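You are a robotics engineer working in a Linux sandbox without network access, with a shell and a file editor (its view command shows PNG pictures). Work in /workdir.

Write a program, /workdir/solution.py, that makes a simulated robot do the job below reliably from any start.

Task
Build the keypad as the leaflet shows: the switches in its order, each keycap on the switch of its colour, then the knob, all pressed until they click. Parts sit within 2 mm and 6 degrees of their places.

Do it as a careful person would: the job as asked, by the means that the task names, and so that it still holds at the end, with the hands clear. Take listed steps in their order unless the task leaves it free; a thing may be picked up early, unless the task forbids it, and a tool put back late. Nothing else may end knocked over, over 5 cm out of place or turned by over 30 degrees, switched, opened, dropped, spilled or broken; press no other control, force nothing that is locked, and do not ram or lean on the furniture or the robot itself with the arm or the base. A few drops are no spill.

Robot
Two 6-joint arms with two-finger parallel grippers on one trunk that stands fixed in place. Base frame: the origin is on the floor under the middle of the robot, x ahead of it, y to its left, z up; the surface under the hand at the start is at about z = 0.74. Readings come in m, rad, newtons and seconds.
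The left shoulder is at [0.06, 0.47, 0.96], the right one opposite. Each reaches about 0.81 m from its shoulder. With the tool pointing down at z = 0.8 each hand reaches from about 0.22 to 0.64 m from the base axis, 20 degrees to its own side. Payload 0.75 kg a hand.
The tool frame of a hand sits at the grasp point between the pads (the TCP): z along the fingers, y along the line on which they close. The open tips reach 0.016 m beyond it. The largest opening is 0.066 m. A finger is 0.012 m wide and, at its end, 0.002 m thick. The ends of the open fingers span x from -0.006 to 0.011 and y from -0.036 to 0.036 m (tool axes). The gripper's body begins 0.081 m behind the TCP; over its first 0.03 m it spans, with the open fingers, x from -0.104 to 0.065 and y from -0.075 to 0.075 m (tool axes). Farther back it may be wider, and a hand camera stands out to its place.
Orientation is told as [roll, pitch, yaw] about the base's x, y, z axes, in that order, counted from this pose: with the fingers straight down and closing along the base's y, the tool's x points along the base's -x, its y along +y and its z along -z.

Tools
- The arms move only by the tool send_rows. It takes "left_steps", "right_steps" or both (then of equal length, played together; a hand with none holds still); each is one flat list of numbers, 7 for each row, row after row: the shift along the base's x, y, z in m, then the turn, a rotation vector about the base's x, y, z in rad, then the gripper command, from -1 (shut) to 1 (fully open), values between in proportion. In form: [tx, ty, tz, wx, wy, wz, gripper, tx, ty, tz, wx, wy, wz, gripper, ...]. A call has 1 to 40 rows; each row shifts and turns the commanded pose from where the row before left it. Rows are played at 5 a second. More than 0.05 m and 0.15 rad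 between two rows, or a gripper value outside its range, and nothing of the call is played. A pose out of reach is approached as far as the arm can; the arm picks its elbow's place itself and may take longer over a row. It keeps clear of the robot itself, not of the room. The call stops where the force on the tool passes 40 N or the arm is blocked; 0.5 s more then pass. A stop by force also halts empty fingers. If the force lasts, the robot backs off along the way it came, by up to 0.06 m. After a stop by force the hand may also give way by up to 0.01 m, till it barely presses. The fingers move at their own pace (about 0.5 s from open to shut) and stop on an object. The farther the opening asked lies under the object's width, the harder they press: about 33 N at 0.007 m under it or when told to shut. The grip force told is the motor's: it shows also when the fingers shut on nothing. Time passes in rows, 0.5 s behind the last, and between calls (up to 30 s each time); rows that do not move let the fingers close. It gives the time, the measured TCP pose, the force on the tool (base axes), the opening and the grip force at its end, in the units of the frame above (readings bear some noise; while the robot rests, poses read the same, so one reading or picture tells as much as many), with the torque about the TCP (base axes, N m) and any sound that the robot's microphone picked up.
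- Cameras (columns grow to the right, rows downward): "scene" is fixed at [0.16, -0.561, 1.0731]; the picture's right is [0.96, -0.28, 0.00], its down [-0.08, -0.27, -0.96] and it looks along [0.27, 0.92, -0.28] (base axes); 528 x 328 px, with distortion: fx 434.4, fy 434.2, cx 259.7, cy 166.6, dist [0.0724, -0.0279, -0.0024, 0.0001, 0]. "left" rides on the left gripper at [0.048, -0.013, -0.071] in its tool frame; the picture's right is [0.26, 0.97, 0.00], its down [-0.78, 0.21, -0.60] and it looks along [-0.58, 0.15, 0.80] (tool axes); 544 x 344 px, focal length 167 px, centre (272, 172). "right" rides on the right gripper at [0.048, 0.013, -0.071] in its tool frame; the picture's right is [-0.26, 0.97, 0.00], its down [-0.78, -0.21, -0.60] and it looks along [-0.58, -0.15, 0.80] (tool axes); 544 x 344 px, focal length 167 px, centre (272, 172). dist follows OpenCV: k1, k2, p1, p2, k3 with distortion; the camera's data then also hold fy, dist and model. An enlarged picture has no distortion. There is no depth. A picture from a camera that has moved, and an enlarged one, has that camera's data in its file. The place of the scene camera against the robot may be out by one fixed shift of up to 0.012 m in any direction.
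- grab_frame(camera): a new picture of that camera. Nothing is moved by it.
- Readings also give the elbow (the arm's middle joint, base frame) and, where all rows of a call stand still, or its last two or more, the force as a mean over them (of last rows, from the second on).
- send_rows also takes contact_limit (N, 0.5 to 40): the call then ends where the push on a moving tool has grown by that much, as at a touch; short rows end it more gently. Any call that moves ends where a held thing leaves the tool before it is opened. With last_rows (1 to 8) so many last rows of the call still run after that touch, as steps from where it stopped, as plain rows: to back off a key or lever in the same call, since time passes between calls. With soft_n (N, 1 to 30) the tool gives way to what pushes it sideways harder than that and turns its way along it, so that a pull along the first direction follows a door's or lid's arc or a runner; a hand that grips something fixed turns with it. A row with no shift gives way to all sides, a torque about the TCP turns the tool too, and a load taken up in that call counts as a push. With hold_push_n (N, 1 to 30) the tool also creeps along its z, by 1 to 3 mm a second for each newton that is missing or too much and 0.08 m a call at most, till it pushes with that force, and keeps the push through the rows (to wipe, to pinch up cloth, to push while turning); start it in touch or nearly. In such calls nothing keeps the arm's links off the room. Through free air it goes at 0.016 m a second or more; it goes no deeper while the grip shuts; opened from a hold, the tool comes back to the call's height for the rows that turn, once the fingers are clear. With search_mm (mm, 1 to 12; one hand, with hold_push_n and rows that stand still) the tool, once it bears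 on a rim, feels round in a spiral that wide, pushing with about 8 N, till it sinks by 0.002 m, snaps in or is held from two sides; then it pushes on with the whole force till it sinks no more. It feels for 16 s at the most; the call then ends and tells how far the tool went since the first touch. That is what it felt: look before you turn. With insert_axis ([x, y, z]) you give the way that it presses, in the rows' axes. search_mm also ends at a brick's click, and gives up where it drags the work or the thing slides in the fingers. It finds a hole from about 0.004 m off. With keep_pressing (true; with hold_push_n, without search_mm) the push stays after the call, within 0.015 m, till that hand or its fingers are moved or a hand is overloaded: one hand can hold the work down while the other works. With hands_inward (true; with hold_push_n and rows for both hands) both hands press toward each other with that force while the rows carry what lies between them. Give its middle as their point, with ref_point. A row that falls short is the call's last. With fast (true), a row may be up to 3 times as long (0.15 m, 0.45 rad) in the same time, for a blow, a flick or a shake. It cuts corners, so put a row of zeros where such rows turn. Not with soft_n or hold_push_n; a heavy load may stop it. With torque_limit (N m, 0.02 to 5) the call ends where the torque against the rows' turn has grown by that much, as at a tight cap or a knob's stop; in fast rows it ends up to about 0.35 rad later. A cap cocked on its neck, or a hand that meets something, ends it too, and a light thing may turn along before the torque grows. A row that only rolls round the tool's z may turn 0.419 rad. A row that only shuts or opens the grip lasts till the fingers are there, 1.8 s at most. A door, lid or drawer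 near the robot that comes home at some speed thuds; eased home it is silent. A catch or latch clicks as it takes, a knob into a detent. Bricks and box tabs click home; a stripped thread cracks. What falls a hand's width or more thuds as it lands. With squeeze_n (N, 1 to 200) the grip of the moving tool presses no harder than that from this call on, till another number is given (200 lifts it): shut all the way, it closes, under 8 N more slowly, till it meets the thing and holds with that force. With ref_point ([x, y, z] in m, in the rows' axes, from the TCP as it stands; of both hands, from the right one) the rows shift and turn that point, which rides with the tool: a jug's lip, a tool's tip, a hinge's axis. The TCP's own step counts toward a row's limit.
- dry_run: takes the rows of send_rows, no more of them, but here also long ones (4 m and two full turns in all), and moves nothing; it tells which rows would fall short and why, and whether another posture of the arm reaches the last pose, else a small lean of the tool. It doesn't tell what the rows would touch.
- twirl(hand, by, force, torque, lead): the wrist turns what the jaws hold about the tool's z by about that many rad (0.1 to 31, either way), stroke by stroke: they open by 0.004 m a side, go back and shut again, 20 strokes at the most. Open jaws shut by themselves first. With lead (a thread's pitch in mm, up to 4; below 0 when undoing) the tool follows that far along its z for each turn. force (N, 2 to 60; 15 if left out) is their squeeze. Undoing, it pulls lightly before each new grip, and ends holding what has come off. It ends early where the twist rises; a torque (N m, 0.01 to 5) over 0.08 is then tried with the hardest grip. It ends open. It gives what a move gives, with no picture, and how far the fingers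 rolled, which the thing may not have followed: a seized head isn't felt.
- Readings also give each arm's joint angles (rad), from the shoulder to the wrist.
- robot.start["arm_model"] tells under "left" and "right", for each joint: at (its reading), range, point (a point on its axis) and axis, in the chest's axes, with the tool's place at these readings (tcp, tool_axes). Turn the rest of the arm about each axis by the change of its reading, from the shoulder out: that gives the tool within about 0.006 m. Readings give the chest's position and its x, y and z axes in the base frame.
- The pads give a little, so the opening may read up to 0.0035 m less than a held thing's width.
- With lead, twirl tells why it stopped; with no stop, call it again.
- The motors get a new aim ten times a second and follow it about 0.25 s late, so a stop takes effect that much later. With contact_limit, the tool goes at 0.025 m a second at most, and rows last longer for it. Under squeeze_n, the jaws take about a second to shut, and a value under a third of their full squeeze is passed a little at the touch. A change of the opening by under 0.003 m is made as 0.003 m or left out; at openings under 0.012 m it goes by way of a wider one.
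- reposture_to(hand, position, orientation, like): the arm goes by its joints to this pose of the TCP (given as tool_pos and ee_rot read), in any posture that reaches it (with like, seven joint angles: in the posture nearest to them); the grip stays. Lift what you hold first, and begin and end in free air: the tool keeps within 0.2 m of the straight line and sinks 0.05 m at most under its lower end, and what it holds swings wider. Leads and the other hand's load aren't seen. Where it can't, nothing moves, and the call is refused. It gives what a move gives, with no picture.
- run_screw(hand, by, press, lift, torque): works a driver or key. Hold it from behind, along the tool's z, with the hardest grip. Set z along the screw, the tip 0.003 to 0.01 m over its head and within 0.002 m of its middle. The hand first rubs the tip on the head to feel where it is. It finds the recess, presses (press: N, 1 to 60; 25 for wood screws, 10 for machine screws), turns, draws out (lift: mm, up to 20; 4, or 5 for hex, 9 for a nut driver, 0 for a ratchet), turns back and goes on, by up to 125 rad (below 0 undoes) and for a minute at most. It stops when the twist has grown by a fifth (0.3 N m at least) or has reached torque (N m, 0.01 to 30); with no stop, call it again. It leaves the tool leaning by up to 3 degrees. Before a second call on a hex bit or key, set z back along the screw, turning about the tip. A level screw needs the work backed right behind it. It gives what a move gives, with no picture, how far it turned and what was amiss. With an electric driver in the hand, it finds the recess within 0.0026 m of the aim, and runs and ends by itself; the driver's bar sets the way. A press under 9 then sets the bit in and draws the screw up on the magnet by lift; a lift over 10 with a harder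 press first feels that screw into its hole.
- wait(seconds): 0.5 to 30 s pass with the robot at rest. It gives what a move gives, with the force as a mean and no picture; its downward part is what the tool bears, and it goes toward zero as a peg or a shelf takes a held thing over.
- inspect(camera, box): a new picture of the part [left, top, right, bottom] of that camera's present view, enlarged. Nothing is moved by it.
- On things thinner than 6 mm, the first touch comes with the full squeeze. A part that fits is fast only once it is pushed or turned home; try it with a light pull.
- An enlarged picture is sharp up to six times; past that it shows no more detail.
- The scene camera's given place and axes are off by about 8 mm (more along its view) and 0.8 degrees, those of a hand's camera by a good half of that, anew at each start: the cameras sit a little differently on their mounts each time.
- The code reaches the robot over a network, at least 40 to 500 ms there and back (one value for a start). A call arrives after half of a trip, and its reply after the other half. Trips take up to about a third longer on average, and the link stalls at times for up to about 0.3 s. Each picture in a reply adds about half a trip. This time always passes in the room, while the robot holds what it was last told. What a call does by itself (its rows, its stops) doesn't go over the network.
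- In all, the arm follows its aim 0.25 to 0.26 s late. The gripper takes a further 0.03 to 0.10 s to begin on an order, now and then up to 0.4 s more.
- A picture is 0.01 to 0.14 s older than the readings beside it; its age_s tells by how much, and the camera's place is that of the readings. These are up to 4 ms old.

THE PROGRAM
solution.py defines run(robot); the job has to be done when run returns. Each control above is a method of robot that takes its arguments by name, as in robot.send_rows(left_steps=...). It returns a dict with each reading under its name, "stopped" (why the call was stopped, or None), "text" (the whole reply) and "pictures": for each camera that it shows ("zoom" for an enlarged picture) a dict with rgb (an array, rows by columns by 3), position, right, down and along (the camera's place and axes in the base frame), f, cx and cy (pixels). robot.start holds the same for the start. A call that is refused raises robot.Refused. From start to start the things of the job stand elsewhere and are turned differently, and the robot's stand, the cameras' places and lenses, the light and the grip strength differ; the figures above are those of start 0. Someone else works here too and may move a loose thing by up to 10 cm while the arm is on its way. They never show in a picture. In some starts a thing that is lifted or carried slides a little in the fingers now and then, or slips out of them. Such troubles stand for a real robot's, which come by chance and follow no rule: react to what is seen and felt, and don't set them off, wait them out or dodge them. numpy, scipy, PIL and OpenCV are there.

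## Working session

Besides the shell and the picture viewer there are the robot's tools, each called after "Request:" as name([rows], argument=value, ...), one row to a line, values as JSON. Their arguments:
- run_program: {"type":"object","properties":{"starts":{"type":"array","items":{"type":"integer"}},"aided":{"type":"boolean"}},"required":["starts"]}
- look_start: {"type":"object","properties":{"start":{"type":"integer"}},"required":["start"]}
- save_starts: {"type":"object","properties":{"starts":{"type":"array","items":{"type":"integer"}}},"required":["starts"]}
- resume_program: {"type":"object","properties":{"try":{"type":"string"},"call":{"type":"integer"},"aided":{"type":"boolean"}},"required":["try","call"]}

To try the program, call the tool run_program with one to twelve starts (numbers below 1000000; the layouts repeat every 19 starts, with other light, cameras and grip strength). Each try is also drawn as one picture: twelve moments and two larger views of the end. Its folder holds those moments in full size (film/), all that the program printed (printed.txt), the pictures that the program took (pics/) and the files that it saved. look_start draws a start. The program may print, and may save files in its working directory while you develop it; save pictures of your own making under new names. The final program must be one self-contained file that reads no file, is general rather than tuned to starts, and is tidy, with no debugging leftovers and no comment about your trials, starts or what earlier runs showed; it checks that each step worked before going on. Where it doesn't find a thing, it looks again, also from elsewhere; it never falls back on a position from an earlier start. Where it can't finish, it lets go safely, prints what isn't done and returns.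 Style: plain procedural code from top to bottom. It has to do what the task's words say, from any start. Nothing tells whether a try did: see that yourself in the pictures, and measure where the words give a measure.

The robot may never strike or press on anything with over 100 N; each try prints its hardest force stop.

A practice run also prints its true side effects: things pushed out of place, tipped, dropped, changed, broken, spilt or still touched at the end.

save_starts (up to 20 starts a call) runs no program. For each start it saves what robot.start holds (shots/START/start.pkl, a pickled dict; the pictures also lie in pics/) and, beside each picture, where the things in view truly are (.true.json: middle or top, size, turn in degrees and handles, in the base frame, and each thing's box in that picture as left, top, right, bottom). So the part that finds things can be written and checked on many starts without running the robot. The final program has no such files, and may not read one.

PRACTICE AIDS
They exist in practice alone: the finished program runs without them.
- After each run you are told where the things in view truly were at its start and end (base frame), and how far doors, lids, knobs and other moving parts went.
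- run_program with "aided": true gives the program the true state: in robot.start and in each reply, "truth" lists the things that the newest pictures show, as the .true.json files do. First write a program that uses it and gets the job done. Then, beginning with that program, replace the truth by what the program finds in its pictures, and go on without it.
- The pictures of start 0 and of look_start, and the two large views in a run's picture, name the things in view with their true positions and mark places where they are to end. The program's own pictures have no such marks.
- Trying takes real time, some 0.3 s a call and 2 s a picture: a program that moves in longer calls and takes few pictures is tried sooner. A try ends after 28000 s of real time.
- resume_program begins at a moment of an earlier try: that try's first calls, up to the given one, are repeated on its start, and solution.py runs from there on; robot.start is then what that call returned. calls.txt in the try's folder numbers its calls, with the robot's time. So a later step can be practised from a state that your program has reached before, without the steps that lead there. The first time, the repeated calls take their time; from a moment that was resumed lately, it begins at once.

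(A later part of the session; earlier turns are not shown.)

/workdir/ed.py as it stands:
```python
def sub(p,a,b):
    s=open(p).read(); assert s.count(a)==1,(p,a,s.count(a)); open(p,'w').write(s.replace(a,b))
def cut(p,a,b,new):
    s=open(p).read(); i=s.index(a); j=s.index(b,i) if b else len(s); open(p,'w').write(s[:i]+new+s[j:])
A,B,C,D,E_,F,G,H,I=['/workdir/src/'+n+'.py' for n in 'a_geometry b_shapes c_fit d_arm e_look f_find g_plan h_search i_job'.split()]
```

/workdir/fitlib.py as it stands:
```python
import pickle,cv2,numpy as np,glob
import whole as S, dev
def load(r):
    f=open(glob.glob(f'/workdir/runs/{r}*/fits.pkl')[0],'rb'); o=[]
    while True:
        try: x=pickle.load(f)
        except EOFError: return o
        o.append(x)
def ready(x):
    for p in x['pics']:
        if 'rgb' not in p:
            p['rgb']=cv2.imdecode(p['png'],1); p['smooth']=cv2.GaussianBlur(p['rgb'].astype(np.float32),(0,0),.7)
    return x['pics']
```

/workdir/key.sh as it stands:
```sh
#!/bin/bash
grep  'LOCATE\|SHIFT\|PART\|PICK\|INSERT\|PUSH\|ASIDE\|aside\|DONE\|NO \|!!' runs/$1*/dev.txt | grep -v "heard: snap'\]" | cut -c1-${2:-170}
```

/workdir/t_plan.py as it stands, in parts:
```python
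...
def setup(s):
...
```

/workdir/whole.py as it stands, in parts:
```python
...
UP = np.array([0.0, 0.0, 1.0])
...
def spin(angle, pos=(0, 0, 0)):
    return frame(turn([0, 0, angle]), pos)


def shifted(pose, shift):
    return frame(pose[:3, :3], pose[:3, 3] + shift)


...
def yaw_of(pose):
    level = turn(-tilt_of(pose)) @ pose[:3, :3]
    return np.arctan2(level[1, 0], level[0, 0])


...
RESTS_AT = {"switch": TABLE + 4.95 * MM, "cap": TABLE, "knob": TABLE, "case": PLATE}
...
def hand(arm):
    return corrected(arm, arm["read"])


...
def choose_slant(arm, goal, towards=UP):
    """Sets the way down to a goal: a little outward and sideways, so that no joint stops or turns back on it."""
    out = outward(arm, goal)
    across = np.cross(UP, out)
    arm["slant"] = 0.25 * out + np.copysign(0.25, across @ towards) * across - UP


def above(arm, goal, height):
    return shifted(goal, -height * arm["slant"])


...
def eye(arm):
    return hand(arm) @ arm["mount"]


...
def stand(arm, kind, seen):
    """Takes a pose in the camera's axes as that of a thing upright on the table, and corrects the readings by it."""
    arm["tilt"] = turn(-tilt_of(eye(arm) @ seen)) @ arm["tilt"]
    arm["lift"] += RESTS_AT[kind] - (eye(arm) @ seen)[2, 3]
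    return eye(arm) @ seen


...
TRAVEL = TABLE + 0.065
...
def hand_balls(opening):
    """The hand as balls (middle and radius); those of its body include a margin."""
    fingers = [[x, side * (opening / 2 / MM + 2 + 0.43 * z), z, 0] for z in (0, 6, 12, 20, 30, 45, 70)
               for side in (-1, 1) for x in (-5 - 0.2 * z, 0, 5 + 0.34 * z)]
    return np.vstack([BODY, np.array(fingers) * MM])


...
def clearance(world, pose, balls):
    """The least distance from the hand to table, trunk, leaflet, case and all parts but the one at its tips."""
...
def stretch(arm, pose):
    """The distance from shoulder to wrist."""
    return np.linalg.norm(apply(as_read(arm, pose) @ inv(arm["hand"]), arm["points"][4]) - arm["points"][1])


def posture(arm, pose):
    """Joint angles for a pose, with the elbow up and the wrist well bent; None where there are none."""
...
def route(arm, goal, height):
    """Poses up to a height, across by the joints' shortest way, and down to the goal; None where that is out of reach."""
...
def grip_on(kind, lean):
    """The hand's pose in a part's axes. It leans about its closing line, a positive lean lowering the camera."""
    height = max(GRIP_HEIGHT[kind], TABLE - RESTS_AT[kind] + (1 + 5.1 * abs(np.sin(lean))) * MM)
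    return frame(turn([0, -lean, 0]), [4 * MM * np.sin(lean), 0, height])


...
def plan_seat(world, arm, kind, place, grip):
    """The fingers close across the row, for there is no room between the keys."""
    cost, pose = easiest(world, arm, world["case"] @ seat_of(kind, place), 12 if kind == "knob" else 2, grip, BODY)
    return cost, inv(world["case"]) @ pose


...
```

```bash
cd /workdir && cat > t4.py <<'E'
from t_plan import *
from fitlib import load
X=load('025_start192'); x=[x for x in X if x['name']=='scan' and x['n']<174][-1]; y=[x for x in X if x['n']==174][0]
w,parts=setup(2); m=w['main']; w['case']=x['case']; w['leaflet']=x['leaflet']; w['spots']=[]
m.update(y['arm']); m['joints']=posture(m,hand(m)); print(m['joints'])
for l in (.26,):
    c,seat=plan_seat(w,m,'cap',4,grip_on('cap',l)); goal=shifted(w['case']@seat@grip_on('cap',l),.0025*UP); choose_slant(m,goal,-w['case'][:3,0])
    g=above(m,goal,.042); print(l,c,stretch(m,goal),stretch(m,g),posture(m,g),clearance(w,g,hand_balls(.017)))
    for h in TRAVEL+np.array([0,.03,.1]):
        L=route(m,g,h); print(h,L and [round(clearance(w,p,hand_balls(.017)),3) for p in L[1]])
E
python3 t4.py
```

```text
[0.63 0.93 1.08 0.28 1.27 1.07]
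0.26 0.4957736858477326 0.6174276453856721 0.6167358957944947 None 0.04382753532598063
0.8049999999999999 None
0.835 None
0.9049999999999999 None
```

```bash
cd /workdir && python3 - <<'E'
from fitlib import *
for r in ('025_start203','025_start192','022_start0'):
    X=load(r); print(r,[f"{np.abs(x['pose'][:3,:3].T@x['pose'][:3,:3]-np.eye(3)).max():.0e}" for x in X if x['name']=='sight_keypad'][::3])
E
python3 - <<'E'
from ed import *
sub(E_,'''    arm["lift"] += RESTS_AT[kind] - (eye(arm) @ seen)[2, 3]
    return eye(arm) @ seen
''','''    arm["lift"] += RESTS_AT[kind] - (eye(arm) @ seen)[2, 3]
    return spin(yaw_of(eye(arm) @ seen), (eye(arm) @ seen)[:3, 3])
''')
E
./key.sh 025_start194 | grep -v 'LOCATE\|PART\|DONE' | cut -c1-200 | head -70
```

```text
025_start203 ['3e-14', '1e-13', '2e-12', '2e-11', '2e-10', '6e-10', '8e-09', '9e-08', '9e-07', '3e-06', '4e-05', '5e-04', '6e-03', '1e-02', '2e-01']
025_start192 ['6e-14', '2e-13', '3e-12', '2e-11', '8e-11', '1e-09', '1e-08', '2e-07', '3e-07', '3e-06', '7e-06', '1e-04', '1e-03', '2e-02', '2e-01']
022_start0 ['2e-14', '2e-13', '3e-12', '5e-11', '6e-10', '8e-09', '7e-08', '2e-07', '1e-05', '4e-05', '5e-04', '6e-03', '7e-02', '2e-01', '5e-14', '5e-13', '2e-12', '2e-11', '2e-10']
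SHIFT [0.03 0.   0.  ] 0.01
SHIFT [0.02 0.   0.  ] 0.0
PICK left relay lean 0.13 twist 0 cost 0.59 0.53 radius 0.579
ASIDE True True
  aside [387.68  55.82 744.7 ] [-3.72  6.45  0.  ] [0. 0. 0.]
PICK left direct lean 0.13 twist -90 cost 0.13 0.51 radius 0.531
ASIDE True True
  aside [276.43 183.01 743.98] [ 6.51  3.41 -0.  ] [0. 0. 0.]
SHIFT [ 0.04 -0.02  0.  ] 0.01
SHIFT [ 0.01 -0.02  0.  ] 0.0
SHIFT [0.01 0.   0.  ] 0.0
PICK left direct lean 0.26 twist -90 cost 0.26 0.31 radius 0.359
  INSERT switch False [-1.11 -0.73  4.17 -0.32 -0.78 -0.5 ]
  INSERT switch False [-0.9  -0.94  3.73 -0.2  -0.57 -0.86]
  INSERT switch False [-1.39 -0.91  3.65  0.55 -0.46 -0.5 ]
  INSERT switch False [-1.05 -0.6   3.92 -0.75 -0.52  0.06]
  INSERT switch False [-0.46 -1.17  3.66 -0.05 -0.51  0.07]
  INSERT switch False [-2.3  -2.79  3.66 -0.79 -0.16  0.09]
ASIDE True True
  aside [388.24  56.66 743.47] [-12.36   9.47   0.  ] [0. 0. 0.]
PICK left direct lean 0.26 twist 180 cost 0.28 0.43 radius 0.533
  INSERT switch False [-1.57 -1.32  2.96 -0.4  -1.03 -0.13]
  PUSH True [-0.93  0.19 11.49  0.2  14.5  -1.3 ]
PICK left direct lean 0.13 twist -90 cost 0.13 0.13 radius 0.445
  INSERT switch False [-0.25  0.21  2.68 -1.15  0.28 -0.03]
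  PUSH True [-0.25 -1.69 11.37  0.93  7.94 -0.52]
PICK left direct lean 0.0 twist -90 cost 0.19 0.0 radius 0.503
  INSERT switch False [-0.67 -0.69  0.76  0.47 -1.21  0.29]
  PUSH True [ 0.22 -0.44 10.71  1.39 -1.87 -0.48]
PICK left direct lean 0.0 twist -90 cost 0.02 0.0 radius 0.375
  INSERT switch False [ 0.52  1.33  4.16 -1.07 -0.05 -0.1 ]
  INSERT switch False [-0.31 -0.66  1.1   0.42 -0.54 -0.13]
  PUSH True [ 0.   -0.38 10.31  0.22  0.16  0.38]
PICK left direct lean 0.0 twist -90 cost 0.02 0.0 radius 0.549
  INSERT switch False [-1.38 -0.19  1.28  1.16 -0.55  0.35]
  PUSH True [0.56 3.2  9.27 0.24 2.36 1.61]
PICK left direct lean 0.26 twist 180 cost 0.29 0.32 radius 0.443
  INSERT cap True [ 0.84  1.03 -0.29  0.44  0.24 -0.34]
PICK left direct lean 0.13 twist -90 cost 0.13 0.26 radius 0.411
  INSERT cap True [-0.04  0.6  -0.52  0.71 -0.75 -0.82]
PICK left direct lean 0.0 twist 180 cost 0.09 0.0 radius 0.25
  INSERT cap True [-0.29 -0.7  -1.33  1.04 -0.19  0.58]
PICK left direct lean 0.0 twist 0 cost 0.06 0.0 radius 0.26
  INSERT cap True [ 0.26 -0.58 -0.85 -0.2   0.12  0.33]
PICK left direct lean 0.0 twist 180 cost 0.03 0.0 radius 0.465
  INSERT cap True [-0.64 -0.36  0.14 -0.15  0.22  0.58]
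PICK left direct lean 0.0 twist -60 cost 0.0 0.0 radius 0.532
  INSERT knob True [ 0.18 -0.14 -0.49 -0.   -1.13  0.34]
```

```bash
cd /workdir && cat > st2.py <<'E'
import sys,glob,re,numpy as np
np.set_printoptions(precision=1,suppress=True,linewidth=200,sign=' ',floatmode='fixed')
num=lambda s:np.array([float(x) for x in re.findall(r'-?\d+\.?\d*',s)])
for f in sorted(sum([glob.glob(f'runs/{r}*/dev.txt') for r in sys.argv[1:]],[])):
    L=open(f).read().split('\n'); kind=None
    for i,l in enumerate(L):
        if l.startswith('LOCATE'): kind=l.split()[-1]
        if l.startswith('  at rim') and kind=='switch':
            j=i; steps=[]
            while 'INSERT' not in L[j] and j<len(L)-1: j+=1
            mv=[x for x in L[i-1:j] if x.startswith('      ')]
            at=[num(x.split(' at ')[1].split(']')[0]) for x in mv]; side=1 if ' l t' in mv[0] else -1
            o=at[0][:2]-[60,470*side]; r=np.linalg.norm(o); o/=r; a=np.array([-o[1],o[0]]); Rm=np.array([[*o,0],[*a,0],[0,0,1]])
            nl=sum('<lower' in x for x in mv)
            print(f[10:17],int(r),'rim',num(l)[:3],'steps',*[Rm@(q-p) for p,q in zip(at[:nl],at[1:nl+1])],'| low',num([x for x in L[i:j] if 'lowered' in x][0])[:3],'end',num(L[j])[:3],'CLICK' if 'True' in L[j] else 'in' if num(L[j])[2]<3 else 'MISS')
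E
python3 st2.py 025
```

```text
tart192 562 rim [ 0.9  0.7  3.5] steps [ 0.8 -0.0 -1.8] [ 0.1 -0.0 -0.2] | low [ 0.5 -0.1  1.6] end [ 0.1 -1.7  1.6] in
tart192 573 rim [-0.3  1.2  5.0] steps [ 0.4  0.7 -1.6] [ 0.9  0.5 -1.2] | low [ 0.1 -0.4  2.2] end [ 0.7 -0.1  1.2] in
tart192 580 rim [-0.1  0.5  5.1] steps [-0.2  0.2 -2.7] [ 0.5  0.5 -1.3] [ 0.1  0.1 -0.1] | low [ 0.4 -0.2  1.0] end [ 0.4 -0.3  0.8] in
tart192 591 rim [-0.0  0.1  4.6] steps [ 0.1  0.3 -1.3] [ 0.2 -0.2 -0.2] | low [-0.1 -0.1  3.1] end [-0.4 -0.5  3.0] MISS
tart192 591 rim [ 1.1  0.5  5.0] steps [ 0.8  0.2 -1.5] [ 0.0 -0.2 -0.4] | low [ 0.6 -0.3  3.0] end [-0.5 -1.6  3.1] MISS
tart192 592 rim [ 0.2  0.9  4.9] steps [ 1.1  0.5 -1.9] [ 0.2 -0.2 -0.2] | low [-0.2 -0.3  2.8] end [-0.4 -0.7  2.6] in
tart192 605 rim [-0.2 -1.7  8.8] steps [-0.7 -0.0 -4.0] [ 0.3 -0.2 -0.1] [ 0.0 -0.2 -0.2] | low [-0.3 -1.1  4.5] end [-0.4 -0.3  2.3] in
tart194 482 rim [-0.2 -0.9  6.6] steps [-0.0 -0.9 -2.0] [ 0.1 -0.0  0.0] | low [-1.2 -0.6  4.6] end [-1.1 -0.7  4.2] MISS
tart194 481 rim [-0.1 -0.1  5.5] steps [ 0.6 -0.3 -1.8] [ 0.1 -0.0 -0.1] | low [-0.8 -0.6  3.6] end [-0.9 -0.9  3.7] MISS
tart194 481 rim [ 0.6  0.4  4.7] steps [ 1.6 -1.0 -1.0] [ 0.1 -0.0 -0.1] | low [-1.0 -0.8  3.6] end [-1.4 -0.9  3.6] MISS
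tart194 482 rim [-0.1  0.7  5.2] steps [ 0.5 -0.5 -1.1] [ 0.9  0.0 -0.1] | low [-1.0 -0.3  4.0] end [-1.1 -0.6  3.9] MISS
tart194 482 rim [ 0.3 -0.3  4.5] steps [ 0.8 -0.3 -0.8] [ 0.2 -0.1 -0.1] | low [-0.4 -1.0  3.6] end [-0.5 -1.2  3.7] MISS
tart194 483 rim [ 1.2 -0.3  5.5] steps [ 0.6 -1.8 -1.9] [ 0.4 -0.0 -0.1] | low [-0.9 -0.6  3.6] end [-2.3 -2.8  3.7] MISS
tart194 485 rim [-0.5  0.9  5.0] steps [ 1.4 -0.1 -1.9] [ 0.2 -0.1  0.0] | low [-1.2 -0.5  3.0] end [-1.6 -1.3  3.0] in
tart194 479 rim [ 1.1  0.2  5.1] steps [ 0.4 -1.1 -2.3] [ 0.0  0.0  0.0] | low [-0.1  0.2  2.7] end [-0.2  0.2  2.7] in
tart194 472 rim [ 0.8  0.8  5.2] steps [ 1.2 -0.2 -2.4] [ 0.6 -0.5 -1.7] [ 0.2 -0.1 -0.2] | low [-0.6 -0.7  0.9] end [-0.7 -0.7  0.8] in
tart194 464 rim [ 0.6  1.7  4.6] steps [ 0.1  0.0  0.0] | low [ 0.6  1.6  4.6] end [ 0.5  1.3  4.2] MISS
tart194 466 rim [-0.1  0.3  4.9] steps [ 0.4  0.0 -2.4] [ 0.1 -0.0 -1.3] [ 0.4  0.0  0.0] | low [-0.3 -0.6  1.2] end [-0.3 -0.7  1.1] in
tart194 460 rim [-1.7 -1.0  4.4] steps [ 0.0  0.0 -0.1] | low [-1.7 -1.0  4.3] end [-1.4 -0.2  1.3] in
tart195 592 rim [ 0.7  0.2  5.9] steps [ 0.3  0.6 -2.0] [ 0.4 -0.2 -2.0] [ 0.1  0.1 -0.1] | low [-0.2  0.3  1.9] end [-0.2  0.4  1.8] in
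tart195 579 rim [-0.4 -0.6  4.8] steps [ 0.2 -0.1 -1.1] [ 0.2 -0.3 -2.2] [ 0.0  0.0  0.0] | low [-0.5  0.1  1.5] end [-0.6  0.5  1.5] in
tart195 569 rim [-0.7 -1.0  6.5] steps [ 1.2  1.6 -2.0] [-0.4 -0.5 -0.7] | low [ 0.6 -0.6  3.8] end [-0.0  0.5  0.9] in
tart195 557 rim [ 0.6  0.8  6.1] steps [ 1.0  0.1 -0.7] [-0.3 -0.0 -1.5] | low [ 1.2  0.3  3.9] end [ 0.5  0.3  0.7] in
tart195 543 rim [-0.3  0.4  5.7] steps [-0.0  0.1 -2.4] [ 0.8  0.2 -1.2] [-0.1 -0.1 -0.1] | low [ 0.3  0.0  2.0] end [ 0.4 -0.0  2.0] in
tart201 518 rim [-0.8  0.3  5.0] steps [ 0.7  0.1 -0.9] [ 0.2 -0.1 -0.2] | low [-0.2  1.0  3.9] end [ 0.3  1.4  1.1] in
tart201 529 rim [-0.8 -0.2  4.9] steps [ 0.3 -0.3 -2.1] [ 0.4  0.1 -1.2] [ 0.4 -0.0 -0.3] | low [ 0.0  0.5  1.3] end [ 0.2  0.5  0.7] CLICK
tart201 543 rim [ 0.2 -0.3  5.7] steps [ 1.1  0.4 -1.1] [-0.0  0.1 -1.0] | low [ 0.5  0.7  3.7] end [ 0.2  0.2  0.5] CLICK
tart201 556 rim [ 1.3  0.9  7.7] steps [-0.4  0.5 -3.1] [-0.3 -0.1 -3.0] [ 0.1 -0.0  0.0] | low [ 0.7  0.6  1.6] end [ 0.8  0.7  1.5] in
tart201 566 rim [-0.3  0.8  6.2] steps [-0.3  0.5 -3.0] [ 0.6  0.4 -2.1] [ 0.2 -0.1 -0.1] | low [-0.1 -0.1  1.1] end [-0.2 -0.1  1.1] in
tart203 437 rim [-1.6 -0.6  5.0] steps [ 1.4  0.1 -2.2] [ 0.5 -0.2 -1.2] [ 0.2 -0.1 -0.1] | low [ 0.4 -0.2  1.5] end [ 0.4 -0.2  1.4] in
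tart203 456 rim [-0.2 -0.1  5.7] steps [ 0.8  0.0 -2.0] [ 0.1 -0.1 -0.1] | low [ 0.7  0.1  3.6] end [ 0.4  0.1  0.7] in
tart203 476 rim [-0.4 -0.7  5.5] steps [ 0.4  0.6 -2.2] [ 0.3 -0.2 -0.1] | low [ 0.2 -0.1  3.1] end [ 0.6  0.0  1.9] in
tart203 493 rim [-0.5 -1.7  5.9] steps [ 0.3  1.1 -2.7] [ 0.4  0.1 -1.1] [ 0.3 -0.0 -0.1] | low [ 0.2 -0.2  2.0] end [ 0.3 -0.2  1.9] in
tart203 511 rim [-1.0 -0.4  5.3] steps [ 0.7 -0.0 -2.6] [ 0.4  0.1 -1.8] [ 0.4 -0.1  0.0] | low [ 0.4 -0.1  0.9] end [ 0.5 -0.4  1.2] in
tart207 559 rim [-2.3  0.9  5.2] steps [ 0.1  0.0 -0.1] | low [-2.2  0.9  5.1] end [-1.9  1.4  4.4] MISS
tart207 561 rim [-0.8 -0.6  4.7] steps [ 1.0  1.0 -2.4] [ 0.6  0.0 -0.1] | low [ 1.0 -0.0  2.2] end [ 0.8  0.0  2.0] in
tart207 543 rim [-0.1  0.0  6.0] steps [ 0.3  0.1 -2.5] [ 0.7  0.4 -1.0] [ 0.1 -0.1 -0.1] | low [ 1.0  0.2  2.4] end [ 1.1  0.4  2.4] in
tart207 522 rim [-0.9 -0.1  5.5] steps [ 1.1  0.6 -2.1] [ 0.5  0.1 -1.9] [ 0.0  0.0 -0.1] | low [ 0.8  0.1  1.4] end [ 0.9  0.1  1.3] in
tart207 503 rim [-2.4  0.6  4.8] steps [-0.1 -0.1 -0.1] | low [-2.4  0.6  4.7] end [-2.1  0.6  4.4] MISS
tart207 504 rim [-0.7  0.3  5.0] steps [ 1.2  0.8 -1.7] [ 0.6 -0.3 -2.1] [ 0.1  0.1  0.0] | low [ 1.2  0.4  1.2] end [ 1.1  0.3  1.1] in
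tart207 485 rim [ 0.6 -0.0  4.9] steps [ 0.2  0.4 -0.9] [ 0.5  0.1 -0.1] | low [ 1.4  0.2  3.9] end [ 1.5  0.1  3.9] MISS
tart207 485 rim [ 0.3  0.8  4.6] steps [ 0.8  0.3 -0.5] [ 0.2  0.1 -0.1] | low [ 1.4  0.9  4.0] end [ 1.3  0.8  4.0] MISS
tart207 485 rim [ 0.4  0.4  5.1] steps [-0.1 -0.1 -1.0] [ 0.6  0.2  0.0] | low [ 0.9  0.3  4.1] end [ 1.3  0.5  4.0] MISS
tart207 485 rim [ 0.4  0.3  5.1] steps [ 0.4  0.2 -0.9] [ 0.6  0.0 -0.1] | low [ 1.4  0.2  4.1] end [ 1.4  0.2  4.0] MISS
tart207 485 rim [-0.2  0.3  5.0] steps [ 0.6  0.3 -0.2] | low [ 0.3  0.5  4.8] end [ 1.3  0.3  4.8] MISS
tart207 488 rim [ 0.9 -3.2 15.9] steps [ 0.2  0.1 -0.4] | low [ 1.0 -3.2 15.5] end [ 1.1 -3.1 15.4] MISS
tart207 486 rim [ 0.0  0.9  5.6] steps [ 0.6 -0.0 -1.8] [ 0.3  0.4 -0.8] | low [ 1.0  0.9  3.0] end [ 1.1  0.8  2.9] in
```

```bash
cd /workdir && ls && wc -l src/*
```

```text
__pycache__
ana1.py
ana2.py
ana3.py
ana4.py
ana5.py
build.py
calib1.py
calib2.py
calib3.py
dev.py
devlib.py
ed.py
exp1.py
exp2.py
exp3.py
fing.py
fing2.py
fing3.py
fing4.py
fitlib.py
key.sh
kin.py
lay.py
lib.py
mont.py
pics
reach.py
runs
shots
show.sh
solution.py
src
st2.py
st_ins.py
start0
t4.py
t_find.py
t_plan.py
t_plan0.py
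tile.py
tmp
vis.py
whole.py
   77 src/a_geometry.py
  114 src/b_shapes.py
  106 src/c_fit.py
  199 src/d_arm.py
  107 src/e_look.py
  107 src/f_find.py
  190 src/g_plan.py
  151 src/h_search.py
  205 src/i_job.py
 1256 total
```

```bash
cd /workdir && cat src/a_geometry.py src/b_shapes.py
```

```text
"""Builds the keypad: switches in the leaflet's order, keycaps by colour, then the knob.

Every thing is located by fitting an edge model to enlarged pictures of a hand camera. Poses are 4x4
matrices. A hand's pose is that of its fingertips: z up along the fingers, y along the closing line,
x away from the camera.
"""
import cv2
import numpy as np
from scipy.spatial import ConvexHull
from scipy.spatial.transform import Rotation
from dev import *  #dev

MM = 0.001
UP = np.array([0.0, 0.0, 1.0])
TABLE = 0.74
PLATE = TABLE + 19 * MM


# ---------------------------------------------------------------- poses

def frame(rot=None, pos=(0, 0, 0)):
    pose = np.eye(4)
    if rot is not None:
        pose[:3, :3] = rot
    pose[:3, 3] = pos
    return pose


def turn(vector):
    return cv2.Rodrigues(np.asarray(vector, float))[0]


def spin(angle, pos=(0, 0, 0)):
    return frame(turn([0, 0, angle]), pos)


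def shifted(pose, shift):
    return frame(pose[:3, :3], pose[:3, 3] + shift)


def inv(pose):
    return frame(pose[:3, :3].T, -pose[:3, :3].T @ pose[:3, 3])


def apply(pose, points):
    return np.asarray(points) @ pose[:3, :3].T + pose[:3, 3]


def gap(a, b):
    """Shift and turn from pose a to pose b, in the outer axes."""
    return np.r_[b[:3, 3] - a[:3, 3], Rotation.from_matrix(b[:3, :3] @ a[:3, :3].T).as_rotvec()]


def offset(a, b):
    """Shift and turn from pose a to pose b, in the axes of a."""
    return gap(np.eye(4), inv(a) @ b)


def tilt_of(pose):
    """The turn about a level axis that takes the vertical to the pose's z."""
    axis = np.cross(UP, pose[:3, 2])
    size = np.linalg.norm(axis)
    return axis * np.arctan2(size, pose[2, 2]) / max(size, 1e-9)


def yaw_of(pose):
    level = turn(-tilt_of(pose)) @ pose[:3, :3]
    return np.arctan2(level[1, 0], level[0, 0])


def unit(vector):
    return vector / np.linalg.norm(vector)


def wrapped(angle):
    return (angle + np.pi) % (2 * np.pi) - np.pi


# ---------------------------------------------------------------- shapes (sizes in mm)

def box(half_x, half_y, z, x=0.0, y=0.0):
    return np.array([[x + i * half_x, y + j * half_y, z] for i, j in ((1, 1), (-1, 1), (-1, -1), (1, -1))]) * MM


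def square(half, z, x=0.0):
    return box(half, half, z, x)


def circle(radius, z, x=0.0, count=32):
    angles = np.arange(count) * 2 * np.pi / count
    return np.c_[x + radius * np.cos(angles), radius * np.sin(angles), np.full(count, z)] * MM


def solid(*rings):
    """The planes of the convex body around these points."""
    return np.unique(ConvexHull(np.vstack(rings)).equations.round(7), axis=0)


def loop(ring, dark=0):
    """Edges round a ring; dark says that the inside is the darker side."""
    return [(a, b, dark) for a, b in zip(ring, np.roll(ring, -1, axis=0))]


def posts(lower, upper):
    return [(a, b, 0) for a, b in zip(lower, upper)]


def model(edges, solids, piece=2.5 * MM):
    """Cuts edges into short pieces; solids are the bodies that may hide them."""
    pieces, dark = [], []
    for a, b, shade in edges:
        count = round(np.linalg.norm(b - a) / piece)
        cuts = np.linspace(0.06, 0.94, count + 1) if count > 1 else [0.15, 0.85]
        pieces += [(a + (b - a) * s, a + (b - a) * t) for s, t in zip(cuts, cuts[1:])]
        dark += [shade] * (len(cuts) - 1)
    return {"pieces": np.array(pieces), "dark": np.array(dark), "solids": solids}


def switch_shape(hf=7.83, zf=1.79, ht=6.26, zt=6.18, hd=3.62, zs=10.11, arm=2.03, th=0.61):
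    foot, waist, top = square(hf, 0), square(hf, zf), square(ht, zt)
    bars = [(box(x, y, zt), box(x, y, zs)) for x, y in ((arm, th), (th, arm))]
    quarter = np.array([[arm, th, zs], [th, th, zs], [th, arm, zs]]) * MM
    cross = np.vstack([apply(spin(k * np.pi / 2), quarter) for k in range(4)])
    edges = loop(foot) + loop(waist) + loop(top) + posts(waist, top) + loop(square(hd, zt + 0.05), 1) + loop(cross)
    return model(edges, [solid(foot, waist, top), solid(*bars[0]), solid(*bars[1])])


def cap_shape(hf=8.85, hw=8.75, zf=4.52, ht=6.85, zt=11.35):
    foot, waist, top = square(hf, 0), square(hw, zf), square(ht, zt)
    return model(loop(foot) + loop(waist) + loop(top) + posts(foot, waist) + posts(waist, top), [solid(foot, waist, top)])


def knob_shape(r=10.96, h=15.94, rt=10.96):
    foot, top = circle(r, 0), circle(rt, h)
    return model(loop(foot, 1) + loop(top), [solid(foot, top)])


def case_shape(L=76.0, W=25.85, x0=-54.9, hh=7.05, zh=-0.4, xs=56.0, rs=2.1, zs=13.5, y0=-2.0):
    edges = loop(box(L, W, 0, 0, y0)) + loop(circle(rs, zs, xs, 8))
    for k in range(5):
        edges += loop(square(hh, zh, x0 + 19.05 * k), 1)
    return model(edges, [solid(circle(3, 0, xs, 12), circle(3, zs - 2, xs, 12), circle(rs, zs, xs, 12))], 4 * MM)


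def leaflet_shape():
    """The lower edge of the leaning leaflet and its view of the keypad from above."""
    edges = [(np.array([-0.05, 0, 0]), np.array([0.21, 0, 0]), 0)] + loop(box(92, 31.5, 0, 101, 44.7), 1)
    edges += loop(circle(13, 0, 169, 12) + [0, 47.1 * MM, 0], 1)
    for point in PRINTED_KEYS:
        edges += loop(square(10.8, 0) + point)
    return joined([(model(edges, [], 10 * MM), BOARD)])


def finger_shape(width):
    """The outline of both fingertips as the hand's camera sees them, and the room they take."""
    edges, solids = [], []
    for s in (-1, 1):
        y = width / 2 / MM - 0.1
        near, far, outer = np.array([[-5.1, s * y, 0], [5.1, s * y, 0], [-4.85, s * (y + 1.88), 0]]) * MM
        edges += [(near, far, s), (far, far + 16 * MM * np.array([0.34, 0.09 * s, 1]), s),
                  (outer + 16 * MM * np.array([-0.2, 0.43 * s, 1]), outer, s)]
        solids.append(solid(box(5.6, 1.4, -0.5, 0, s * (y + 1)), box(23, 10, 60, 4, s * (y + 14))))
    return model(edges, []), solids


def joined(placed):
    """One model of several (shape, pose) pairs."""
    return {"pieces": np.vstack([apply(pose, shape["pieces"]) for shape, pose in placed]),
            "dark": np.concatenate([shape["dark"] for shape, _ in placed]),
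            "solids": [planes @ inv(pose) for shape, pose in placed for planes in shape["solids"]]}


BOARD = frame(turn([np.radians(63.2), 0, 0]))
PRINTED_KEYS = np.array([[34.6 + 23.05 * k, 47.1, 0] for k in range(5)]) * MM
SHAPES = {"switch": switch_shape(), "cap": cap_shape(), "knob": knob_shape(), "case": case_shape(), "leaflet": leaflet_shape()}
WIDTH = {"switch": 15.6 * MM, "cap": 18 * MM, "knob": 22 * MM}
TOP = {"switch": 10 * MM, "cap": 11.5 * MM, "knob": 16 * MM}
RESTS_AT = {"switch": TABLE + 4.95 * MM, "cap": TABLE, "knob": TABLE, "case": PLATE}
SEAT = {"switch": 0.0, "cap": 7 * MM, "knob": 1.8 * MM}
PROUD = {"switch": 1.3 * MM, "cap": 1.3 * MM, "knob": 9 * MM}


def seat_of(kind, place):
    """Where a part belongs, in the case's axes."""
    return frame(None, [(56 if kind == "knob" else -54.9 + 19.05 * place) * MM, 0, SEAT[kind]])


def keypad_shape(seated):
    """The case with the parts that are on it, given as (kind, pose) pairs."""
    return joined([(SHAPES["case"], np.eye(4))] + [(SHAPES[kind], pose) for kind, pose in seated])
```

```bash
cd /workdir && cat src/c_fit.py src/d_arm.py
```

```text
# ---------------------------------------------------------------- fitting a shape to pictures

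def camera_pose(pic):
    u, _, vt = np.linalg.svd(np.array([pic["right"], pic["down"], pic["along"]]).T)
    return frame(u @ vt, pic["position"])


def project(pic, points):
    """Pixels of points given in the camera's axes."""
    return points[..., :2] / np.maximum(points[..., 2:], 1e-4) * pic["f"] + [pic["cx"] - 0.5, pic["cy"] - 0.5]


def hidden(points, solids, eye):
    result = np.zeros(len(points), bool)
    for planes in solids:
        depth = points @ planes[:, :3].T + planes[:, 3] + 0.03 * MM
        rate = (eye - points) @ planes[:, :3].T
        crossing = -depth / np.where(np.abs(rate) < 1e-12, 1e-12, rate)
        result |= np.where(rate < 0, crossing, 0).max(axis=1) < np.where(rate >= 0, crossing, 1).min(axis=1).clip(max=1)
    return result


def visible(pic, shape, pose):
    """The pieces that show in a picture, and the pixels of their ends."""
    ends = apply(pose, shape["pieces"])
    pixels = project(pic, ends)
    rows, columns = pic["rgb"].shape[:2]
    inside = ((pixels > 3) & (pixels < [columns - 4, rows - 4])).all(axis=(1, 2)) & (ends[..., 2] > 0.01).all(axis=1)
    index = np.flatnonzero(inside & (np.linalg.norm(pixels[:, 1] - pixels[:, 0], axis=1) > 1))
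    covered = hidden(shape["pieces"][index].reshape(-1, 3), shape["solids"], inv(pose)[:3, 3])
    covered |= hidden(ends[index].reshape(-1, 3), pic["in front"], np.zeros(3))
    index = index[~covered.reshape(-1, 2).any(axis=1)]
    return index, pixels[index]


def normals(pixels):
    along = pixels[:, 1] - pixels[:, 0]
    return along[:, ::-1] * [1, -1] / np.linalg.norm(along, axis=1, keepdims=True)


def contrast(change, dark):
    """How strong a change of colour is; none where it runs against the expected shade."""
    return np.linalg.norm(change, axis=-1) * (change.sum(axis=-1) * dark <= 0)


def find_edges(pic, pixels, dark, reach):
    """For each piece the best edge within reach pixels across it: normal, pixel and strength."""
    normal = normals(pixels)
    steps = np.arange(-reach - 1.5, reach + 1.6, 0.5)
    line = pixels[:, :1] + np.linspace(0, 1, 9)[:, None] * (pixels[:, 1:] - pixels[:, :1])
    grid = (line[:, :, None] + steps[:, None] * normal[:, None, None]).astype(np.float32)
    strip = cv2.remap(pic["smooth"], grid.reshape(-1, len(steps), 2), None, cv2.INTER_LINEAR, borderMode=cv2.BORDER_REPLICATE)
    strip = strip.reshape(len(pixels), 9, len(steps), 3).mean(axis=1)
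    slope = contrast(strip[:, 2:] - strip[:, :-2], dark[:, None])
    middle = slope[:, 1:-1]
    score = middle * (middle >= slope[:, :-2]) * (middle > slope[:, 2:]) / (1 + (2 * steps[2:-2] / reach) ** 2)
    best = score.argmax(axis=1)
    a, b, c = (slope[np.arange(len(pixels)), best + k] for k in range(3))
    shift = steps[best + 2] + np.clip(0.25 * (a - c) / np.minimum(a - 2 * b + c, -1e-6), -0.5, 0.5)
    return normal, pixels.mean(axis=1) + normal * shift[:, None], b * (score.max(axis=1) > 0)


def fit(pics, shape, pose, sigma, reaches=(8, 6, 4, 3, 2, 2)):
    """Refines a pose in the camera's axes. Also gives the share of the pieces that lie on an edge."""
    prior, stiffness = pose, 1 / np.asarray(sigma) ** 2
    for reach in reaches:
        marks = []
        for pic in pics:
            index, pixels = visible(pic, shape, pose)
            if len(index):
                marks.append((pic, shape["pieces"][index].mean(axis=1), *find_edges(pic, pixels, shape["dark"][index], reach)))
        if sum(len(mark[1]) for mark in marks) < 12:
            return prior, 0.0
        for _ in range(4):
            slopes, misses, trusts = [], [], []
            for pic, points, normal, found, strength in marks:
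                seen = apply(pose, points)
                slope = np.c_[normal, -(normal * seen[:, :2]).sum(axis=1) / seen[:, 2]] * (pic["f"] / seen[:, 2:]) @ pose[:3, :3]
                slopes.append(np.c_[slope, np.cross(points, slope)])
                misses.append(((found - project(pic, seen)) * normal).sum(axis=1))
                trusts.append(strength ** 2 / (strength ** 2 + 9))
            slope, miss, trust = np.vstack(slopes), np.concatenate(misses), np.concatenate(trusts)
            weight = trust / (1 + (miss / (0.3 * reach)) ** 2)
            step = np.linalg.solve(slope.T @ (slope * weight[:, None]) + np.diag(stiffness),
                                   slope.T @ (weight * miss) + stiffness * offset(pose, prior))
            pose = pose @ frame(turn(step[3:]), step[:3])
    return pose, float(np.mean(trust * (np.abs(miss) < 1)))


def slide(pic, shape, pose, reach):
    """Slides a shape across the picture, by up to reach pixels, to where its edges match best."""
    index, pixels = visible(pic, shape, pose)
    if len(index) < 12:
        return pose
    image = cv2.copyMakeBorder(cv2.GaussianBlur(pic["smooth"], (0, 0), 1.2), reach, reach, reach, reach, cv2.BORDER_REPLICATE)
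    by_u, by_v = cv2.Sobel(image, -1, 1, 0) / 8, cv2.Sobel(image, -1, 0, 1) / 8
    score = 0
    for (u, v), normal, dark in zip(pixels.mean(axis=1).round().astype(int), normals(pixels).tolist(), shape["dark"][index]):
        window = np.s_[v:v + 2 * reach + 1, u:u + 2 * reach + 1]
        strength = contrast(by_u[window] * normal[0] + by_v[window] * normal[1], dark)
        score = score + strength / (strength + 5)
    v, u = np.unravel_index(score.argmax(), score.shape)
    depth = apply(pose, shape["pieces"][index].mean(axis=(0, 1)))[2]
    return shifted(pose, np.array([u - reach, v - reach, 0]) * depth / pic["f"])


# ---------------------------------------------------------------- the arms

JOINTS = [0, 1, 3, 4, 5, 6]
STIFFNESS = np.array([43, 265, 227, 10.4, 37, 10.4])
TIPS = frame(np.diag([-1.0, 1, -1]), [3 * MM, 0, 16 * MM])


def read_tips(reply, name):
    rot = Rotation.from_euler("xyz", reply[name + "_ee_rot"]).as_matrix()
    return frame(rot @ TIPS[:3, :3], reply[name + "_tool_pos"]) @ TIPS


def new_arm(robot, name):
    start = robot.start
    links = start["arm_model"][name]
    chest = frame(np.array(start["chest axes"]).T, start["chest position"])
    u, _, vt = np.linalg.svd(np.array(links["tool_axes"]).T)
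    pic = robot.grab_frame(camera=name)["pictures"][name]
    read = read_tips(start, name)
    mount = inv(read) @ camera_pose(pic)
    arm = {"robot": robot, "name": name, "lens": {key: pic[key] for key in ("f", "cx", "cy")},
           "size": np.array(pic["rgb"].shape[1::-1]), "told mount": mount, "mount": mount,
           "zero": np.array(links["at"])[JOINTS], "range": np.array(links["range"])[JOINTS],
           "points": apply(chest, np.array(links["point"])[JOINTS]),
           "axes": [unit(chest[:3, :3] @ axis) for axis in np.array(links["axis"])[JOINTS]],
           "hand": chest @ frame(u @ vt, links["tcp"]) @ TIPS,
           "aim": read, "side": np.zeros(6), "tilt": np.eye(3), "lift": 0.0, "held": None, "clicked": False,
           "opening": start[name + "_grip_width"]}
    arm["joints"] = arm["zero"]
    take_readings(arm, start)
    return arm


def forward(arm, joints):
    """The hand's pose at these joint angles, and how it moves with each."""
    pose, points, axes = np.eye(4), [], []
    for axis, point, angle in zip(arm["axes"], arm["points"], joints - arm["zero"]):
        points.append(apply(pose, point))
        axes.append(pose[:3, :3] @ axis)
        rot = turn(axis * angle)
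        pose = pose @ frame(rot, point - rot @ point)
    pose = pose @ arm["hand"]
    return pose, np.vstack([np.cross(axes, pose[:3, 3] - np.array(points)).T, np.transpose(axes)])


def solve(arm, pose, joints):
    """Joint angles for a pose, searched from the given ones, and whether they reach it."""
    for _ in range(20):
        reached, slopes = forward(arm, joints)
        miss = gap(reached, pose)
        if np.abs(miss).max() < 1e-5:
            return joints, True
        step = np.linalg.solve(slopes.T @ slopes + 1e-6 * np.eye(6), slopes.T @ miss)
        joints = joints + step / max(1, np.abs(step).max() / 0.4)
    return joints, False


def outward(arm, pose):
    return unit((pose[:3, 3] - arm["points"][0]) * [1, 1, 0])


def radius(arm, pose):
    return np.linalg.norm((pose[:3, 3] - arm["points"][0])[:2])


def corrected(arm, read):
    """The readings are tilted and too high or low by what the camera last showed; this takes it out."""
    return frame(arm["tilt"] @ read[:3, :3], read[:3, 3] + arm["lift"] * UP)


def as_read(arm, pose):
    return frame(arm["tilt"].T @ pose[:3, :3], pose[:3, 3] - arm["lift"] * UP)


def hand(arm):
    return corrected(arm, arm["read"])


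def take_readings(arm, reply):
    name = arm["name"]
    arm["read"] = read_tips(reply, name)
    arm["joints"] = solve(arm, arm["read"], np.array(reply[name + "_joint angles"])[JOINTS])[0]
    arm["width"] = reply[name + "_grip_width"]
    arm["force"] = np.array(reply.get(name + "_mean force", reply[name + "_wrist_force"]))


def send(arm, aims, **options):
    """Commands the hand through these poses. Tells whether it got through unhindered."""
    rows = [[*gap(a @ inv(TIPS), b @ inv(TIPS)), np.clip(arm["opening"] / 0.033 - 1, -1, 1)]
            for a, b in zip([arm["aim"]] + aims, aims)]
    lag = arm["aim"][:3, 3] - arm["read"][:3, 3]
    for first in range(0, len(rows), 40):
        steps = [float(value) for row in rows[first:first + 40] for value in row]
        reply = arm["robot"].send_rows(**{arm["name"] + "_steps": steps}, **options)
        take_readings(arm, reply)
        arm["clicked"] = arm["clicked"] or any(
            line.startswith("heard") and ("snap" in line or "click" in line) for line in reply["text"].splitlines())
        log_move(arm, aims, reply)  #dev
        if reply["stopped"] or "out of reach" in reply["text"]:
            arm["aim"] = arm["read"] if reply["stopped"] else shifted(arm["read"], lag)
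            return False
    arm["aim"] = aims[-1]
    return True


def set_opening(arm, opening):
    arm["opening"] = opening
    return send(arm, [arm["aim"]] * 2)


def play(arm, pose):
    """How far each joint trails its command while it moves; the shoulder's grows with its load."""
    return np.array([4.5, 24 * radius(arm, pose), 5.5, 1.5, 2.5, 3]) * 0.001


def sweep(arm, poses, **options):
    """Leads the hand through close-set poses, with each joint's command ahead by its play."""
    joints, side = arm["joints"], arm["side"]
    bias = gap(forward(arm, joints + side * play(arm, arm["read"]))[0], arm["aim"])
    aims = []
    for pose in poses:
        ahead, reached = solve(arm, as_read(arm, pose), joints)
        if reached:
            side = np.clip(side + (ahead - joints) / 0.002, -1, 1)
            joints = ahead
        aim = forward(arm, joints + side * play(arm, pose))[0]
        aims += line(aims[-1] if aims else arm["aim"], frame(turn(bias[3:]) @ aim[:3, :3], aim[:3, 3] + bias[:3]), 0.045, 0.14)
    arm["side"] = side
    return send(arm, aims + aims[-1:], **options)


def line(a, b, step=0.025, angle=0.11):
    """Evenly set poses from just after a to b."""
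    change = gap(a, b)
    count = int(max(np.linalg.norm(change[:3]) / step, np.linalg.norm(change[3:]) / angle)) + 1
    return [frame(turn(change[3:] * s) @ a[:3, :3], a[:3, 3] + change[:3] * s) for s in np.arange(1, count + 1) / count]


def creep(arm, shift):
    """A small shift of the command; the hand follows it closely while no joint turns back."""
    aims = line(arm["aim"], shifted(arm["aim"], shift), 0.004)
    return send(arm, aims + aims[-1:])


def upward(pose, height):
    """Poses straight up, close-set at first, where the joints turn back."""
    near = shifted(pose, min(height, 0.004) * UP)
    return line(pose, near, 0.002) + line(near, shifted(pose, height * UP), 0.012) if height > 0 else []


def rise(arm, height):
    return sweep(arm, upward(hand(arm), height))


def choose_slant(arm, goal, towards=UP):
    """Sets the way down to a goal: a little outward and sideways, so that no joint stops or turns back on it."""
    out = outward(arm, goal)
    across = np.cross(UP, out)
    arm["slant"] = 0.25 * out + np.copysign(0.25, across @ towards) * across - UP


def above(arm, goal, height):
    return shifted(goal, -height * arm["slant"])


def run_in(arm, goal, height):
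    """Comes down the slant to a height over the goal, in the goal's attitude."""
    a, b = above(arm, goal, height + 0.012), above(arm, goal, height)
    return sweep(arm, line(hand(arm), a) + line(a, b, 0.005))


def creep_to(arm, goal, heights):
    return all(creep(arm, above(arm, goal, height)[:3, 3] - hand(arm)[:3, 3]) for height in heights)


def lower(arm, distance):
    """Creeps on down, by a distance at the most, till something holds the hand back or clicks."""
    start = arm["read"][2, 3]
    for asked in np.arange(0.0025, distance + 0.0025, 0.0025):
        if not creep(arm, arm["slant"] * [0.001, 0.001, 0.0025]) or arm["clicked"] or asked - (start - arm["read"][2, 3]) > 0.002:
            return True
    return False


def press(arm, limit, floor):
    """Pushes straight down ever harder, till it clicks or force or height is at its limit, and eases off."""
    start, slopes = arm["aim"], forward(arm, arm["joints"])[1]
    per_newton = slopes @ (slopes[:3].T @ -UP / STIFFNESS)
    aims, force = [], 0
    while not arm["clicked"] and arm["force"][2] < limit and force < limit + 15 and hand(arm)[2, 3] > floor:
        force += np.clip(limit + 1 - arm["force"][2], 2, 4)
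        aims.append(frame(turn(per_newton[3:] * force) @ start[:3, :3], start[:3, 3] + per_newton[:3] * force))
        if not send(arm, aims[-1:] * 2):
            return arm["clicked"]
    log("  pressed", arm["clicked"], arm["force"], "cmd", force)  #dev
    send(arm, aims[-2::-2] + [start])
    return arm["clicked"]
```

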